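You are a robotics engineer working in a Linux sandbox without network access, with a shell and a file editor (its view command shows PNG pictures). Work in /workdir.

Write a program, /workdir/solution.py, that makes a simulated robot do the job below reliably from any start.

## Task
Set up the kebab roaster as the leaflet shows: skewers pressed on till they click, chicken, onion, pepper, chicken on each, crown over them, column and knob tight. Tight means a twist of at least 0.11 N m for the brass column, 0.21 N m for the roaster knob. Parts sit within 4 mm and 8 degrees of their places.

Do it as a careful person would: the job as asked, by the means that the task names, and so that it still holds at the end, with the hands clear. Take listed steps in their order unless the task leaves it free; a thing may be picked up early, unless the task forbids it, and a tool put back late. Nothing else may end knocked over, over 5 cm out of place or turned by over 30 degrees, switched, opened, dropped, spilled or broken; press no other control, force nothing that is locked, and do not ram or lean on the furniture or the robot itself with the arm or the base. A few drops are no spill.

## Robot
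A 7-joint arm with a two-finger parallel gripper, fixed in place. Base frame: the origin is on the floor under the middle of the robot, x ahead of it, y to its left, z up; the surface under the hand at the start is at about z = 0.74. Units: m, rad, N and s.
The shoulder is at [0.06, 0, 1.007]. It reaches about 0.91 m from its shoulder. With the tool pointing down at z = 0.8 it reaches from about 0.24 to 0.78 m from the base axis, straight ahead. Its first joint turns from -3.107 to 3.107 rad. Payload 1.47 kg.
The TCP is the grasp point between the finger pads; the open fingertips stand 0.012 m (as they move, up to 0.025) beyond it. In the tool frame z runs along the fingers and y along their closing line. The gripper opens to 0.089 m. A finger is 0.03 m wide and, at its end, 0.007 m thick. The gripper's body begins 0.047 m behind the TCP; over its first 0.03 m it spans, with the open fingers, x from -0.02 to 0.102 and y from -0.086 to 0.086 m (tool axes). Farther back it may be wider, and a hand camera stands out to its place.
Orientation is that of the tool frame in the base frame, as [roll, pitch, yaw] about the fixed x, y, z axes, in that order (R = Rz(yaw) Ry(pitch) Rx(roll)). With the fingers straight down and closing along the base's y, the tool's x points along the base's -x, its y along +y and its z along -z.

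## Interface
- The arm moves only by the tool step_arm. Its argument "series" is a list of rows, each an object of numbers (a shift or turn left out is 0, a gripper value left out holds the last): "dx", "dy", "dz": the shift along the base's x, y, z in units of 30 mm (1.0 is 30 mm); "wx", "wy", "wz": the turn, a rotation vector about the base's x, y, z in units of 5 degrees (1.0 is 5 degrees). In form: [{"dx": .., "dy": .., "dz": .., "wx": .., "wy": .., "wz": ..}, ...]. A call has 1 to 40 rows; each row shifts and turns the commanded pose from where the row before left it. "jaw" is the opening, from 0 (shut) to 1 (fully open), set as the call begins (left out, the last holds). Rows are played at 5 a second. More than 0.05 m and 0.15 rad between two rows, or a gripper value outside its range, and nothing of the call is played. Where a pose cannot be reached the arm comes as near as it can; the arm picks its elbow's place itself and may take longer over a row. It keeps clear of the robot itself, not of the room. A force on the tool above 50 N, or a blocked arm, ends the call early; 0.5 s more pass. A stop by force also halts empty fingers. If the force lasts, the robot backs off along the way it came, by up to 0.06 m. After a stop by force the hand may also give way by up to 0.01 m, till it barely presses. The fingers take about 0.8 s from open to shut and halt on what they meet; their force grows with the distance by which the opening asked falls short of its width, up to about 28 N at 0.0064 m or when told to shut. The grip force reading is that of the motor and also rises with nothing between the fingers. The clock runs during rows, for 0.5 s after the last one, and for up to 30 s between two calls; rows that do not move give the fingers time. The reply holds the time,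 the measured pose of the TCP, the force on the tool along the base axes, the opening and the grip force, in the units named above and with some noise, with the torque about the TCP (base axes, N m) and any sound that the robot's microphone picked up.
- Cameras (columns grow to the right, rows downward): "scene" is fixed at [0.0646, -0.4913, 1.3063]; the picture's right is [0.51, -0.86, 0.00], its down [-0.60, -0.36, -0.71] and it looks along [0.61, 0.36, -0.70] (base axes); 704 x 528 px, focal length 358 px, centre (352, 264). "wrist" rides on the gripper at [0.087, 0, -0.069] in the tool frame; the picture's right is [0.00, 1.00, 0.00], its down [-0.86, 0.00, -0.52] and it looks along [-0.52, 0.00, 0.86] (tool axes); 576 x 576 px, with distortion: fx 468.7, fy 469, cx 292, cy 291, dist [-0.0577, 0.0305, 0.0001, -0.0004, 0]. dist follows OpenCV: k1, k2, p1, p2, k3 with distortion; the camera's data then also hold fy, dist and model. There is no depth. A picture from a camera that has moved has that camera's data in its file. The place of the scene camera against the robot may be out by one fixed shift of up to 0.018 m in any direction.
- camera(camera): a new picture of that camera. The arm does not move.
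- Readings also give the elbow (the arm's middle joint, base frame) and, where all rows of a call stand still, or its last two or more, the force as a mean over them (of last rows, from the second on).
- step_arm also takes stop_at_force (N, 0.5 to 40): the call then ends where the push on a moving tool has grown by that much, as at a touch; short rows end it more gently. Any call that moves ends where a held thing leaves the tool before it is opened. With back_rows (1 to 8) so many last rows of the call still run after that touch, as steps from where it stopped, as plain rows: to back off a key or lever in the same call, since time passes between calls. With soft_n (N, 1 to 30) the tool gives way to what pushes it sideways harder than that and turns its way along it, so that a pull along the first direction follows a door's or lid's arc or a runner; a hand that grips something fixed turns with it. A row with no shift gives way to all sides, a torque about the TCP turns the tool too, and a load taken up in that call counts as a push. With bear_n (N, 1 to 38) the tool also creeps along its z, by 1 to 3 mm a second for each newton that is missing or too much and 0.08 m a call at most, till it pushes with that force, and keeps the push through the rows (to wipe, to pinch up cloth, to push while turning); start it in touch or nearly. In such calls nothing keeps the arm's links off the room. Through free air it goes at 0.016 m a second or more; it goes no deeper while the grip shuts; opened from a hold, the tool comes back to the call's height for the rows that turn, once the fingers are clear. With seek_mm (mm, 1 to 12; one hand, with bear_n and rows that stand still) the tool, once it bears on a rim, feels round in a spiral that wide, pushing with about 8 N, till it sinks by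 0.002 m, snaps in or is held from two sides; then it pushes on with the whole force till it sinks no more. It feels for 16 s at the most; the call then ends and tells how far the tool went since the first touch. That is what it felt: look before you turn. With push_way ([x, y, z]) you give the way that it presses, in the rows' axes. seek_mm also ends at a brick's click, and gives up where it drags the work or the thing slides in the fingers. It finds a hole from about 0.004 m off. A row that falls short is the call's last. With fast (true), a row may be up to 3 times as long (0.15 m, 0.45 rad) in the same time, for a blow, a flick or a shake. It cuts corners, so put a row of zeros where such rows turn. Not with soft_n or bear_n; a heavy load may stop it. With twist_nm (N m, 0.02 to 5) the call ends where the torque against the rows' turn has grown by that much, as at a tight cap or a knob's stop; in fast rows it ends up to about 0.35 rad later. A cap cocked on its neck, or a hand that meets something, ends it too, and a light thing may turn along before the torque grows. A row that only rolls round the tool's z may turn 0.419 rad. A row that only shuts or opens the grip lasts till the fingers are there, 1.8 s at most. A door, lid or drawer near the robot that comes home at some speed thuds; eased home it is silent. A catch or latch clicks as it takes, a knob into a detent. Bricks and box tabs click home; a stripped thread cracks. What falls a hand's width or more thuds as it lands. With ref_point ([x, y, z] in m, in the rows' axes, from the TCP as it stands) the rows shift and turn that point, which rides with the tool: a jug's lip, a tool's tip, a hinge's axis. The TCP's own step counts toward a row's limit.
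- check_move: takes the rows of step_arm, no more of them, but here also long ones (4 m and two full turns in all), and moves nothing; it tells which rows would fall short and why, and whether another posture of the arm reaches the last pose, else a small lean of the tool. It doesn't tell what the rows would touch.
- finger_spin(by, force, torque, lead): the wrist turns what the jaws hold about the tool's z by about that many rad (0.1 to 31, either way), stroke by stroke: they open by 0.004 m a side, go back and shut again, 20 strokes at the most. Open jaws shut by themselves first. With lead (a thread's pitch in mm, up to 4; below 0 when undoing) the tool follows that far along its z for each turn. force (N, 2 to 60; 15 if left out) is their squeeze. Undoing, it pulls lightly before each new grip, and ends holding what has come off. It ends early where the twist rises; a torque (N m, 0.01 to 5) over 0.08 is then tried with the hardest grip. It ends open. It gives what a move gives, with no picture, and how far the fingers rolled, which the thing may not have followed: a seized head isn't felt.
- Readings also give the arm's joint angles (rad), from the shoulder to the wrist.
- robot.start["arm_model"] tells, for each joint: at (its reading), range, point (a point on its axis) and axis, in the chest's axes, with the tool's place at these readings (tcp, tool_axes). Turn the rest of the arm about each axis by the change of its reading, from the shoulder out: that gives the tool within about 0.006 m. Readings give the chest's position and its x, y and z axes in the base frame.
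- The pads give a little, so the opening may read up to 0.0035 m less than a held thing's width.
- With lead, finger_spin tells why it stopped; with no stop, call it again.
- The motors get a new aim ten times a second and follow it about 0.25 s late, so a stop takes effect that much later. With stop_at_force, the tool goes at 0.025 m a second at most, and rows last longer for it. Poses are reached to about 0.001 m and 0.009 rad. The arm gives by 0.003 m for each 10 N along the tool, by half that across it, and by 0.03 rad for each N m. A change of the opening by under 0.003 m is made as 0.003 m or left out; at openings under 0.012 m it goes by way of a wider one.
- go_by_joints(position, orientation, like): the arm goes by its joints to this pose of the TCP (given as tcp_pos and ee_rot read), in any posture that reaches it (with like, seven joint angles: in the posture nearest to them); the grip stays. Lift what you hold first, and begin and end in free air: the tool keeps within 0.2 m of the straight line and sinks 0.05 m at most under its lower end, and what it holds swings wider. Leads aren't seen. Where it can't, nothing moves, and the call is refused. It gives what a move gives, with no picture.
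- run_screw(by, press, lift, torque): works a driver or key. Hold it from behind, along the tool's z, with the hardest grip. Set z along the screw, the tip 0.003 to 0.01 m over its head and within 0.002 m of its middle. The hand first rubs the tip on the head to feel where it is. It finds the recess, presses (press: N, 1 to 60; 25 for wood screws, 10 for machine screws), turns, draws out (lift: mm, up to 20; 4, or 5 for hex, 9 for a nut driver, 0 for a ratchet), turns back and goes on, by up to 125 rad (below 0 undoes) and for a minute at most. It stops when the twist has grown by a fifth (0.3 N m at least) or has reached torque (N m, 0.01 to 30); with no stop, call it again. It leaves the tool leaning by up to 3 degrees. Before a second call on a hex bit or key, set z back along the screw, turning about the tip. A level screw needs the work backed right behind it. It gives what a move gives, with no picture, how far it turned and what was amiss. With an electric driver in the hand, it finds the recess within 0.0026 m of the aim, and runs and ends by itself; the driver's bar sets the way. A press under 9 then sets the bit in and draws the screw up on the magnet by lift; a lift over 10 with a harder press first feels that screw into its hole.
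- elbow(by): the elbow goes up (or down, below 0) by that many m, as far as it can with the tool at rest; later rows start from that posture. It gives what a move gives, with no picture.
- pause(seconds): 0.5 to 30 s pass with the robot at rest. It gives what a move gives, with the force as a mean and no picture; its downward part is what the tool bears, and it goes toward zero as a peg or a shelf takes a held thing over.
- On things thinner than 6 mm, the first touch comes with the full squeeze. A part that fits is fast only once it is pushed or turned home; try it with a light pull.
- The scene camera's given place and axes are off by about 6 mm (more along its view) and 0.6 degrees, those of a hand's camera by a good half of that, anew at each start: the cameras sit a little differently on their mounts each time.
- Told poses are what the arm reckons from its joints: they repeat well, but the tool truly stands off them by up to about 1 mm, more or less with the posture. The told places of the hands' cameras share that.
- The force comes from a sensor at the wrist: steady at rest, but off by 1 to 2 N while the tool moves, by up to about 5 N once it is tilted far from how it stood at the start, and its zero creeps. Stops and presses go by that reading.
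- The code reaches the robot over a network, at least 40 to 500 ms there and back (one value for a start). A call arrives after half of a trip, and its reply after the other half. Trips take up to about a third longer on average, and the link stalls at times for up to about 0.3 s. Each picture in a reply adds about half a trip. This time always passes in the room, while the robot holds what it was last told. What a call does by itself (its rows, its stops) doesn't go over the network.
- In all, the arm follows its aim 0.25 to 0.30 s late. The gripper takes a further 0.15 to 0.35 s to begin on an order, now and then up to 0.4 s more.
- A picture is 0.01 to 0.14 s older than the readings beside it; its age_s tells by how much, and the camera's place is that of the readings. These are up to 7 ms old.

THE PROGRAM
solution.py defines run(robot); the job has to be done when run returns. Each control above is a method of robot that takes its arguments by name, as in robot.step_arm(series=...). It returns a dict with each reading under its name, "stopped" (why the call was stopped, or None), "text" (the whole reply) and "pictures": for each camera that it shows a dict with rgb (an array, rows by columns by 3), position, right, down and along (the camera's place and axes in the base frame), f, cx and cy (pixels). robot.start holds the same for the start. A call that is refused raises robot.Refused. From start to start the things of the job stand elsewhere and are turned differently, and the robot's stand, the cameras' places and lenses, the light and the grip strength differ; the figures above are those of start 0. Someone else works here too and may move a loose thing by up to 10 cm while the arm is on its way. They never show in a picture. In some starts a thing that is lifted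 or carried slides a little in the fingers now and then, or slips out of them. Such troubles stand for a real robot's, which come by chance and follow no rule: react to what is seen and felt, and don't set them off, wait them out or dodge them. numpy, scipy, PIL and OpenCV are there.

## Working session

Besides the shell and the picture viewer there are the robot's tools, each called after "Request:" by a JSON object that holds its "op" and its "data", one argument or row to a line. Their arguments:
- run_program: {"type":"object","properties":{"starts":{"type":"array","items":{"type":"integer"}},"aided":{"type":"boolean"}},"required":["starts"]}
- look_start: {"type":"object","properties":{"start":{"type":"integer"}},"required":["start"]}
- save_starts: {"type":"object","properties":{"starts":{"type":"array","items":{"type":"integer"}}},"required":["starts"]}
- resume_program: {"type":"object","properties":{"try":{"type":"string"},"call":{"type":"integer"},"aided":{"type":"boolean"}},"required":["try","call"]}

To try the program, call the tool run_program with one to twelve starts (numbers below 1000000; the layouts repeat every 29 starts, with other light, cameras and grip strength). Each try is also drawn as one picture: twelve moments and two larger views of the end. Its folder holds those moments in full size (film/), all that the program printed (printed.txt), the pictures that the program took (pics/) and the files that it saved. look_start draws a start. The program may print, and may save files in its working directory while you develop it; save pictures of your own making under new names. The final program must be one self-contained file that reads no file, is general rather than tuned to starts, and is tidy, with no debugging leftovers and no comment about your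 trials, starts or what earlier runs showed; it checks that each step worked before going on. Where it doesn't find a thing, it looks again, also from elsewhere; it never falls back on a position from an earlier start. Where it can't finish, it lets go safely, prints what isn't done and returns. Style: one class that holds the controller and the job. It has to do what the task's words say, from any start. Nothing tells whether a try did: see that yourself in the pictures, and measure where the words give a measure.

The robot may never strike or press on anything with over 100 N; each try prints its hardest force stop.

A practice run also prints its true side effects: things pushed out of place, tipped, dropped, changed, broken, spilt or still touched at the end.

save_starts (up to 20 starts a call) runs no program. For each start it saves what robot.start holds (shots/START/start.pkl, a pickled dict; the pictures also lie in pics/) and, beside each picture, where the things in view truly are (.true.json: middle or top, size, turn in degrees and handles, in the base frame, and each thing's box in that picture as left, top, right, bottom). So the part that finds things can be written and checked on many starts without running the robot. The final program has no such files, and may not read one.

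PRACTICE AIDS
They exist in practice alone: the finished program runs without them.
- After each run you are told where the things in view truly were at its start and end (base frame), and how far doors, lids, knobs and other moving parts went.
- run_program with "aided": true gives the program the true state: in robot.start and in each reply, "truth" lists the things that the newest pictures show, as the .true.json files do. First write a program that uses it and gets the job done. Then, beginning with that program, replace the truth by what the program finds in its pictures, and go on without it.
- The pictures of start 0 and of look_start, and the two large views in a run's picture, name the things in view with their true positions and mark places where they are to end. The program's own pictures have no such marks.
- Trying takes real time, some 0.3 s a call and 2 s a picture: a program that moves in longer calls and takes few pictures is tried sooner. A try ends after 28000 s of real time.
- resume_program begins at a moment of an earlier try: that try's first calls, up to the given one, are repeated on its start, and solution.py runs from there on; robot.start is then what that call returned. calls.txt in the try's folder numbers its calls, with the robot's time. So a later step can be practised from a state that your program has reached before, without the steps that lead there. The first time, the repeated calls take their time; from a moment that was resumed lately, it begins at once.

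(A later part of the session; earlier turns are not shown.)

Request:
{"op": "run_program", "data": {
  "starts": [161,163,165,167,168,169,170,171]
}}

```text
start 161: the program ran to its end; ended at 1315 s after 423 calls; force stops 3, the hardest at 109 N; side effects: kb column was dropped, not set down; kb skewer2 was dropped, not set down; kb skewer1 was dropped, not set down; picture: runs/016_start161/film.png
truly, at the start (base frame, m): roaster pan middle [0.375, 0.268, 0.766], turned 24.0 degrees; chicken chunk middle [0.188, 0.449, 0.765], turned -3.0 degrees; onion round middle [0.052, 0.398, 0.758], turned -46.0 degrees; green pepper chunk middle [0.359, 0.531, 0.759], turned -44.0 degrees; chicken chunk middle [0.158, 0.337, 0.765], turned 129.0 degrees; chicken chunk middle [0.135, 0.415, 0.765], turned -44.0 degrees; onion round middle [0.231, 0.543, 0.76], turned -78.0 degrees; green pepper chunk middle [0.303, 0.586, 0.759], turned -44.0 degrees; chicken chunk middle [0.41, 0.575, 0.759], turned 50.0 degrees; chicken chunk middle [0.07, 0.507, 0.765], turned -169.0 degrees; onion round middle [0.16, 0.562, 0.76], turned -135.0 degrees; green pepper chunk middle [0.247, 0.64, 0.759], turned -44.0 degrees; chicken chunk middle [0.291, 0.478, 0.765], turned 122.0 degrees; three-armed crown middle [0.645, -0.049, 0.76], turned 85.0 degrees; upright skewer middle [0.483, 0.072, 0.821], turned -44.0 degrees; upright skewer middle [0.536, 0.126, 0.821], turned -44.0 degrees
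truly, at the end (base frame, m): roaster pan middle [0.375, 0.268, 0.766], turned 24.0 degrees; chicken chunk middle [0.188, 0.449, 0.765], turned -3.0 degrees; onion round middle [0.052, 0.398, 0.758], turned -46.0 degrees; green pepper chunk middle [0.359, 0.531, 0.759], turned -44.0 degrees; chicken chunk middle [0.158, 0.337, 0.765], turned 129.0 degrees; chicken chunk middle [0.135, 0.415, 0.765], turned -44.0 degrees; onion round middle [0.231, 0.543, 0.76], turned -78.0 degrees; green pepper chunk middle [0.303, 0.586, 0.759], turned -44.0 degrees; chicken chunk middle [0.41, 0.575, 0.759], turned 50.0 degrees; chicken chunk middle [0.07, 0.507, 0.765], turned -169.0 degrees; onion round middle [0.16, 0.562, 0.76], turned -135.0 degrees; green pepper chunk middle [0.247, 0.64, 0.759], turned -44.0 degrees; chicken chunk middle [0.291, 0.478, 0.765], turned 122.0 degrees; three-armed crown middle [0.645, -0.049, 0.76], turned 85.0 degrees; upright skewer middle [0.348, 0.328, 0.827], turned 10.0 degrees; upright skewer middle [0.336, 0.216, 0.827], turned 95.0 degrees
                                                                                                   ..........                                                                                                                                                                                                                                                                                                  ..........                                                                                                                                                                                                                                                                                                  ..........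                                                                                                                                                                                                                                                                                                  ..........                                                                                                                                                                                                                                                                                                  ..........                                                                                                                                                                                                                                                                                                  ..........                                                                                                                                                                                                                                                                                                  ..........                                                                                                                                                                                                                                                                                                  ..........

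start 163: the program ran to its end; ended at 1527 s after 542 calls; force stops 0; side effects: kb chicken1 is still touched; kb skewer1 was dropped, not set down; kb column was dropped, not set down; kb skewer0 was dropped, not set down; kb skewer2 was dropped, not set down; picture: runs/016_start163/film.png
truly, at the start (base frame, m): roaster pan middle [0.462, 0.35, 0.766], turned -45.0 degrees; chicken chunk middle [0.244, 0.396, 0.765], turned 142.0 degrees; onion round middle [0.256, 0.599, 0.76], turned -164.0 degrees; green pepper chunk middle [0.398, 0.576, 0.759], turned -45.0 degrees; chicken chunk middle [0.285, 0.462, 0.765], turned -45.0 degrees; chicken chunk middle [0.289, 0.277, 0.765], turned 13.0 degrees; onion round middle [0.494, 0.537, 0.76], turned -74.0 degrees; green pepper chunk middle [0.342, 0.631, 0.759], turned -45.0 degrees; chicken chunk middle [0.17, 0.562, 0.765], turned -88.0 degrees; chicken chunk middle [0.079, 0.562, 0.759], turned -137.0 degrees; onion round middle [0.127, 0.482, 0.76], turned -41.0 degrees; green pepper chunk middle [0.287, 0.686, 0.759], turned -45.0 degrees; chicken chunk middle [0.163, 0.383, 0.765], turned -83.0 degrees; three-armed crown middle [0.704, -0.021, 0.755], turned -105.0 degrees; upright skewer middle [0.52, 0.117, 0.821], turned -45.0 degrees; upright skewer middle [0.573, 0.17, 0.821], turned -45.0 degrees
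truly, at the end (base frame, m): roaster pan middle [0.462, 0.35, 0.766], turned -45.0 degrees; chicken chunk middle [0.509, 0.395, 0.788], turned 46.0 degrees; onion round middle [0.483, 0.426, 0.765], turned 166.0 degrees; green pepper chunk middle [0.398, 0.576, 0.759], turned -45.0 degrees; chicken chunk middle [0.4, 0.367, 0.788], turned 69.0 degrees; chicken chunk middle [0.085, 0.087, 0.751], turned 13.0 degrees; onion round middle [0.508, 0.396, 0.806], turned -37.0 degrees; green pepper chunk middle [0.342, 0.631, 0.759], turned -45.0 degrees; chicken chunk middle [0.479, 0.286, 0.788], turned -161.0 degrees; chicken chunk middle [0.079, 0.562, 0.759], turned -137.0 degrees; onion round middle [0.4, 0.366, 0.806], turned 125.0 degrees; green pepper chunk middle [0.287, 0.686, 0.759], turned -45.0 degrees; chicken chunk middle [0.163, 0.383, 0.765], turned -83.0 degrees; three-armed crown middle [0.704, -0.021, 0.755], turned -105.0 degrees; upright skewer middle [0.508, 0.396, 0.827], turned 21.0 degrees; upright skewer middle [0.4, 0.366, 0.827], turned -77.0 degrees
                                                                                                   ..........                                                                                                                                                                                                                                                                                                  ..........                                                                                                                                                                                                                                                                                                  ..........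                                                                                                                                                                                                                                                                                                  ..........                                                                                                                                                                                                                                                                                                  ..........                                                                                                                                                                                                                                                                                                  ..........                                                                                                                                                                                                                                                                                                  ..........                                                                                                                                                                                                                                                                                                  ..........

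start 165: the program ran to its end; ended at 1621 s after 518 calls; force stops 4, the hardest at 61 N; side effects: kb skewer1 was dropped, not set down; kb skewer0 was dropped, not set down; kb column was dropped, not set down; picture: runs/016_start165/film.png
truly, at the start (base frame, m): roaster pan middle [0.387, 0.345, 0.766], turned -46.0 degrees; chicken chunk middle [0.35, 0.166, 0.765], turned -68.0 degrees; onion round middle [0.22, 0.255, 0.76], turned 69.0 degrees; green pepper chunk middle [0.327, 0.573, 0.759], turned -46.0 degrees; chicken chunk middle [0.465, 0.508, 0.765], turned -111.0 degrees; chicken chunk middle [0.184, 0.446, 0.765], turned -5.0 degrees; onion round middle [0.071, 0.621, 0.757], turned 152.0 degrees; green pepper chunk middle [0.272, 0.629, 0.759], turned -46.0 degrees; chicken chunk middle [0.265, 0.53, 0.765], turned -128.0 degrees; chicken chunk middle [0.186, 0.627, 0.765], turned -146.0 degrees; onion round middle [0.258, 0.729, 0.758], turned 40.0 degrees; green pepper chunk middle [0.218, 0.685, 0.759], turned -46.0 degrees; chicken chunk middle [0.036, 0.493, 0.765], turned -2.0 degrees; three-armed crown middle [0.578, -0.043, 0.759], turned -166.0 degrees; upright skewer middle [0.439, 0.111, 0.821], turned -46.0 degrees; upright skewer middle [0.493, 0.163, 0.821], turned -46.0 degrees
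truly, at the end (base frame, m): roaster pan middle [0.382, 0.346, 0.766], turned -46.0 degrees; chicken chunk middle [0.35, 0.166, 0.765], turned -68.0 degrees; onion round middle [0.22, 0.255, 0.76], turned 69.0 degrees; green pepper chunk middle [0.327, 0.573, 0.759], turned -46.0 degrees; chicken chunk middle [0.465, 0.508, 0.765], turned -111.0 degrees; chicken chunk middle [0.184, 0.446, 0.765], turned -5.0 degrees; onion round middle [0.071, 0.621, 0.757], turned 152.0 degrees; green pepper chunk middle [0.272, 0.629, 0.759], turned -46.0 degrees; chicken chunk middle [0.265, 0.53, 0.765], turned -128.0 degrees; chicken chunk middle [0.186, 0.627, 0.765], turned -146.0 degrees; onion round middle [0.258, 0.729, 0.758], turned 40.0 degrees; green pepper chunk middle [0.218, 0.685, 0.759], turned -46.0 degrees; chicken chunk middle [0.036, 0.493, 0.765], turned -2.0 degrees; three-armed crown middle [0.578, -0.043, 0.759], turned -166.0 degrees; upright skewer middle [0.428, 0.391, 0.827], turned 12.0 degrees; upright skewer middle [0.447, 0.344, 0.767], turned -170.0 degrees
                                                                                                   ..........                                                                                                                                                                                                                                                                                                  ..........                                                                                                                                                                                                                                                                                                  ..........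                                                                                                                                                                                                                                                                                                  ..........                                                                                                                                                                                                                                                                                                  ..........                                                                                                                                                                                                                                                                                                  ..........                                                                                                                                                                                                                                                                                                  ..........                                                                                                                                                                                                                                                                                                  ..........

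start 167: the program ran to its end; ended at 937 s after 303 calls; force stops 0; side effects: kb skewer2 was dropped, not set down; kb skewer0 was dropped, not set down; kb column was dropped, not set down; picture: runs/016_start167/film.png
truly, at the start (base frame, m): roaster pan middle [0.5, 0.023, 0.766], turned -3.0 degrees; chicken chunk middle [0.264, 0.152, 0.759], turned 89.0 degrees; onion round middle [0.509, 0.211, 0.76], turned -66.0 degrees; green pepper chunk middle [0.58, 0.225, 0.759], turned -90.0 degrees; chicken chunk middle [0.646, 0.274, 0.76], turned 2.0 degrees; chicken chunk middle [0.279, 0.046, 0.765], turned -16.0 degrees; onion round middle [0.64, 0.412, 0.758], turned 80.0 degrees; green pepper chunk middle [0.58, 0.303, 0.759], turned -90.0 degrees; chicken chunk middle [0.483, 0.295, 0.765], turned 79.0 degrees; chicken chunk middle [0.438, 0.225, 0.765], turned 126.0 degrees; onion round middle [0.434, 0.42, 0.76], turned -88.0 degrees; green pepper chunk middle [0.58, 0.381, 0.759], turned -90.0 degrees; chicken chunk middle [0.346, 0.383, 0.765], turned 45.0 degrees; three-armed crown middle [0.302, -0.359, 0.759], turned 156.0 degrees; upright skewer middle [0.34, -0.185, 0.821], turned -90.0 degrees; upright skewer middle [0.415, -0.185, 0.821], turned -90.0 degrees
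truly, at the end (base frame, m): roaster pan middle [0.5, 0.023, 0.766], turned -3.0 degrees; chicken chunk middle [0.264, 0.152, 0.759], turned 89.0 degrees; onion round middle [0.509, 0.211, 0.76], turned -66.0 degrees; green pepper chunk middle [0.58, 0.225, 0.759], turned -90.0 degrees; chicken chunk middle [0.646, 0.274, 0.76], turned 2.0 degrees; chicken chunk middle [0.279, 0.046, 0.765], turned -16.0 degrees; onion round middle [0.64, 0.412, 0.758], turned 80.0 degrees; green pepper chunk middle [0.58, 0.303, 0.759], turned -90.0 degrees; chicken chunk middle [0.483, 0.295, 0.765], turned 79.0 degrees; chicken chunk middle [0.438, 0.225, 0.765], turned 126.0 degrees; onion round middle [0.434, 0.42, 0.76], turned -88.0 degrees; green pepper chunk middle [0.58, 0.381, 0.759], turned -90.0 degrees; chicken chunk middle [0.346, 0.383, 0.765], turned 45.0 degrees; three-armed crown middle [0.302, -0.359, 0.759], turned 156.0 degrees; upright skewer middle [0.441, -0.006, 0.827], turned -75.0 degrees; upright skewer middle [0.504, 0.088, 0.827], turned 67.0 degrees
                                                                                                   ..........                                                                                                                                                                                                                                                                                                  ..........                                                                                                                                                                                                                                                                                                  ..........                                                                                                                                                                                                                                                                                                  ..........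                                                                                                                                                                                                                                                                                                  ..........                                                                                                                                                                                                                                                                                                  ..........                                                                                                                                                                                                                                                                                                  ..........                                                                                                                                                                                                                                                                                                  ..........

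start 168: the program ran to its end; ended at 2388 s after 767 calls; force stops 0; side effects: kb column was dropped, not set down; kb skewer0 was dropped, not set down; picture: runs/016_start168/film.png
truly, at the start (base frame, m): roaster pan middle [0.52, -0.031, 0.766], turned -89.0 degrees; chicken chunk middle [0.512, 0.393, 0.758], turned -179.0 degrees; onion round middle [0.347, -0.024, 0.76], turned -30.0 degrees; green pepper chunk middle [0.633, 0.176, 0.759], turned -89.0 degrees; chicken chunk middle [0.54, 0.156, 0.765], turned -4.0 degrees; chicken chunk middle [0.402, 0.37, 0.765], turned 90.0 degrees; onion round middle [0.334, 0.17, 0.76], turned -161.0 degrees; green pepper chunk middle [0.632, 0.254, 0.759], turned -89.0 degrees; chicken chunk middle [0.453, 0.167, 0.765], turned -92.0 degrees; chicken chunk middle [0.551, 0.249, 0.765], turned 35.0 degrees; onion round middle [0.321, 0.291, 0.758], turned -105.0 degrees; green pepper chunk middle [0.631, 0.332, 0.759], turned -89.0 degrees; chicken chunk middle [0.313, 0.368, 0.759], turned -90.0 degrees; three-armed crown middle [0.485, -0.43, 0.759], turned -54.0 degrees; upright skewer middle [0.397, -0.237, 0.821], turned -89.0 degrees; upright skewer middle [0.472, -0.236, 0.821], turned -89.0 degrees
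truly, at the end (base frame, m): roaster pan middle [0.514, -0.029, 0.766], turned -92.0 degrees; chicken chunk middle [0.48, -0.084, 0.788], turned -23.0 degrees; onion round middle [0.481, -0.03, 0.765], turned -57.0 degrees; green pepper chunk middle [0.633, 0.176, 0.759], turned -89.0 degrees; chicken chunk middle [0.526, 0.136, 0.765], turned 2.0 degrees; chicken chunk middle [0.484, 0.028, 0.788], turned -151.0 degrees; onion round middle [0.579, -0.032, 0.806], turned -151.0 degrees; green pepper chunk middle [0.632, 0.254, 0.759], turned -89.0 degrees; chicken chunk middle [0.453, 0.167, 0.765], turned -92.0 degrees; chicken chunk middle [0.579, -0.031, 0.788], turned -149.0 degrees; onion round middle [0.321, 0.291, 0.758], turned -105.0 degrees; green pepper chunk middle [0.631, 0.332, 0.759], turned -89.0 degrees; chicken chunk middle [0.313, 0.368, 0.759], turned -90.0 degrees; three-armed crown middle [0.484, -0.429, 0.759], turned -54.0 degrees; upright skewer middle [0.48, -0.084, 0.827], turned -160.0 degrees; upright skewer middle [0.483, 0.028, 0.827], turned 97.0 degrees
                                                                                                   ..........                                                                                                                                                                                                                                                                                                  ..........                                                                                                                                                                                                                                                                                                  ..........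                                                                                                                                                                                                                                                                                                  ..........                                                                                                                                                                                                                                                                                                  ..........                                                                                                                                                                                                                                                                                                  ..........                                                                                                                                                                                                                                                                                                  ..........                                                                                                                                                                                                                                                                                                  ..........

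start 169: the program ran to its end; ended at 1550 s after 545 calls; force stops 0; side effects: kb column was dropped, not set down; kb skewer1 was dropped, not set down; kb skewer2 was dropped, not set down; kb skewer0 was dropped, not set down; picture: runs/016_start169/film.png
truly, at the start (base frame, m): roaster pan middle [0.401, 0.332, 0.766], turned -44.0 degrees; chicken chunk middle [0.239, 0.255, 0.765], turned 74.0 degrees; onion round middle [0.3, 0.681, 0.755], turned -37.0 degrees; green pepper chunk middle [0.332, 0.557, 0.759], turned -44.0 degrees; chicken chunk middle [0.222, 0.441, 0.765], turned -44.0 degrees; chicken chunk middle [0.14, 0.368, 0.765], turned 55.0 degrees; onion round middle [0.447, 0.532, 0.757], turned -43.0 degrees; green pepper chunk middle [0.276, 0.611, 0.759], turned -44.0 degrees; chicken chunk middle [-0.006, 0.517, 0.76], turned 83.0 degrees; chicken chunk middle [0.036, 0.447, 0.765], turned 49.0 degrees; onion round middle [0.17, 0.587, 0.76], turned 136.0 degrees; green pepper chunk middle [0.22, 0.665, 0.759], turned -44.0 degrees; chicken chunk middle [0.073, 0.574, 0.765], turned 87.0 degrees; three-armed crown middle [0.611, 0.061, 0.759], turned -113.0 degrees; upright skewer middle [0.462, 0.1, 0.821], turned -44.0 degrees; upright skewer middle [0.514, 0.154, 0.821], turned -44.0 degrees
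truly, at the end (base frame, m): roaster pan middle [0.4, 0.332, 0.766], turned -44.0 degrees; chicken chunk middle [0.239, 0.255, 0.765], turned 74.0 degrees; onion round middle [0.333, 0.4, 0.776], turned 147.0 degrees; green pepper chunk middle [0.332, 0.557, 0.759], turned -44.0 degrees; chicken chunk middle [0.337, 0.349, 0.788], turned -8.0 degrees; chicken chunk middle [0.446, 0.379, 0.788], turned 47.0 degrees; onion round middle [0.447, 0.532, 0.757], turned -43.0 degrees; green pepper chunk middle [0.276, 0.611, 0.759], turned -44.0 degrees; chicken chunk middle [-0.006, 0.517, 0.76], turned 83.0 degrees; chicken chunk middle [0.036, 0.447, 0.765], turned 49.0 degrees; onion round middle [0.445, 0.379, 0.806], turned 102.0 degrees; green pepper chunk middle [0.22, 0.665, 0.759], turned -44.0 degrees; chicken chunk middle [0.418, 0.27, 0.788], turned 18.0 degrees; three-armed crown middle [0.611, 0.061, 0.759], turned -113.0 degrees; upright skewer middle [0.445, 0.379, 0.827], turned 26.0 degrees; upright skewer middle [0.417, 0.27, 0.827], turned -135.0 degrees
                                                                                                   ..........                                                                                                                                                                                                                                                                                                  ..........                                                                                                                                                                                                                                                                                                  ..........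                                                                                                                                                                                                                                                                                                  ..........                                                                                                                                                                                                                                                                                                  ..........                                                                                                                                                                                                                                                                                                  ..........                                                                                                                                                                                                                                                                                                  ..........                                                                                                                                                                                                                                                                                                  ..........

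start 170: the program ran to its end; ended at 2314 s after 777 calls; force stops 0; side effects: kb column was dropped, not set down; kb skewer1 was dropped, not set down; kb skewer0 was dropped, not set down; picture: runs/016_start170/film.png
truly, at the start (base frame, m): roaster pan middle [0.612, 0.056, 0.766], turned -98.0 degrees; chicken chunk middle [0.393, 0.281, 0.765], turned 92.0 degrees; onion round middle [0.693, 0.494, 0.755], turned -170.0 degrees; green pepper chunk middle [0.68, 0.275, 0.759], turned -90.0 degrees; chicken chunk middle [0.497, 0.272, 0.765], turned -99.0 degrees; chicken chunk middle [0.44, 0.353, 0.765], turned -90.0 degrees; onion round middle [0.744, 0.37, 0.756], turned 61.0 degrees; green pepper chunk middle [0.68, 0.353, 0.759], turned -90.0 degrees; chicken chunk middle [0.376, 0.453, 0.765], turned -164.0 degrees; chicken chunk middle [0.606, 0.412, 0.765], turned 12.0 degrees; onion round middle [0.376, 0.346, 0.76], turned -178.0 degrees; green pepper chunk middle [0.68, 0.431, 0.759], turned -90.0 degrees; chicken chunk middle [0.474, 0.448, 0.765], turned 75.0 degrees; three-armed crown middle [0.425, -0.286, 0.759], turned 146.0 degrees; upright skewer middle [0.44, -0.135, 0.821], turned -90.0 degrees; upright skewer middle [0.515, -0.135, 0.821], turned -90.0 degrees
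truly, at the end (base frame, m): roaster pan middle [0.611, 0.054, 0.766], turned -98.0 degrees; chicken chunk middle [0.586, 0.115, 0.788], turned 140.0 degrees; onion round middle [0.57, 0.003, 0.806], turned -94.0 degrees; green pepper chunk middle [0.636, 0.094, 0.764], turned -162.0 degrees; chicken chunk middle [0.676, 0.045, 0.788], turned 171.0 degrees; chicken chunk middle [0.614, 0.004, 0.778], turned 175.0 degrees; onion round middle [0.587, 0.114, 0.806], turned 5.0 degrees; green pepper chunk middle [0.675, 0.045, 0.818], turned 170.0 degrees; chicken chunk middle [0.376, 0.453, 0.765], turned -164.0 degrees; chicken chunk middle [0.571, 0.003, 0.788], turned 82.0 degrees; onion round middle [0.676, 0.046, 0.806], turned 51.0 degrees; green pepper chunk middle [0.587, 0.114, 0.818], turned 110.0 degrees; chicken chunk middle [0.474, 0.448, 0.765], turned 75.0 degrees; three-armed crown middle [0.425, -0.286, 0.759], turned 146.0 degrees; upright skewer middle [0.676, 0.045, 0.827], turned 1.0 degrees; upright skewer middle [0.571, 0.003, 0.827], turned 68.0 degrees
                                                                                                   ..........                                                                                                                                                                                                                                                                                                  ..........                                                                                                                                                                                                                                                                                                  ..........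                                                                                                                                                                                                                                                                                                  ..........                                                                                                                                                                                                                                                                                                  ..........                                                                                                                                                                                                                                                                                                  ..........                                                                                                                                                                                                                                                                                                  ..........                                                                                                                                                                                                                                                                                                  ..........

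start 171: the program ran to its end; ended at 304 s after 147 calls; force stops 3, the hardest at 92 N; side effects: none; picture: runs/016_start171/film.png
truly, at the start (base frame, m): roaster pan middle [0.459, -0.144, 0.766], turned -90.0 degrees; chicken chunk middle [0.497, 0.076, 0.765], turned 176.0 degrees; onion round middle [0.301, -0.158, 0.76], turned 110.0 degrees; green pepper chunk middle [0.573, 0.061, 0.759], turned -90.0 degrees; chicken chunk middle [0.284, -0.085, 0.765], turned 76.0 degrees; chicken chunk middle [0.296, 0.038, 0.765], turned -67.0 degrees; onion round middle [0.64, 0.123, 0.755], turned 140.0 degrees; green pepper chunk middle [0.573, 0.139, 0.759], turned -90.0 degrees; chicken chunk middle [0.376, 0.157, 0.765], turned 167.0 degrees; chicken chunk middle [0.323, 0.228, 0.765], turned -66.0 degrees; onion round middle [0.614, -0.059, 0.76], turned 89.0 degrees; green pepper chunk middle [0.573, 0.217, 0.759], turned -90.0 degrees; chicken chunk middle [0.42, 0.257, 0.765], turned -18.0 degrees; three-armed crown middle [0.375, -0.534, 0.759], turned 117.0 degrees; upright skewer middle [0.335, -0.349, 0.821], turned -90.0 degrees; upright skewer middle [0.41, -0.349, 0.821], turned -90.0 degrees
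truly, at the end (base frame, m): roaster pan middle [0.459, -0.144, 0.766], turned -90.0 degrees; chicken chunk middle [0.497, 0.076, 0.765], turned 176.0 degrees; onion round middle [0.301, -0.158, 0.76], turned 110.0 degrees; green pepper chunk middle [0.573, 0.061, 0.759], turned -90.0 degrees; chicken chunk middle [0.284, -0.085, 0.765], turned 76.0 degrees; chicken chunk middle [0.296, 0.038, 0.765], turned -67.0 degrees; onion round middle [0.64, 0.123, 0.755], turned 140.0 degrees; green pepper chunk middle [0.573, 0.139, 0.759], turned -90.0 degrees; chicken chunk middle [0.376, 0.157, 0.765], turned 167.0 degrees; chicken chunk middle [0.323, 0.228, 0.765], turned -66.0 degrees; onion round middle [0.614, -0.059, 0.76], turned 89.0 degrees; green pepper chunk middle [0.573, 0.217, 0.759], turned -90.0 degrees; chicken chunk middle [0.42, 0.257, 0.765], turned -18.0 degrees; three-armed crown middle [0.375, -0.534, 0.759], turned 117.0 degrees; upright skewer middle [0.335, -0.349, 0.821], turned -90.0 degrees; upright skewer middle [0.41, -0.349, 0.821], turned -90.0 degrees
                                                                                                   ..........                                                                                                                                                                                                                                                                                                  ..........                                                                                                                                                                                                                                                                                                  ..........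                                                                                                                                                                                                                                                                                                  ..........                                                                                                                                                                                                                                                                                                  ..........                                                                                                                                                                                                                                                                                                  ..........                                                                                                                                                                                                                                                                                                  ..........                                                                                                                                                                                                                                                                                                  ..........
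```

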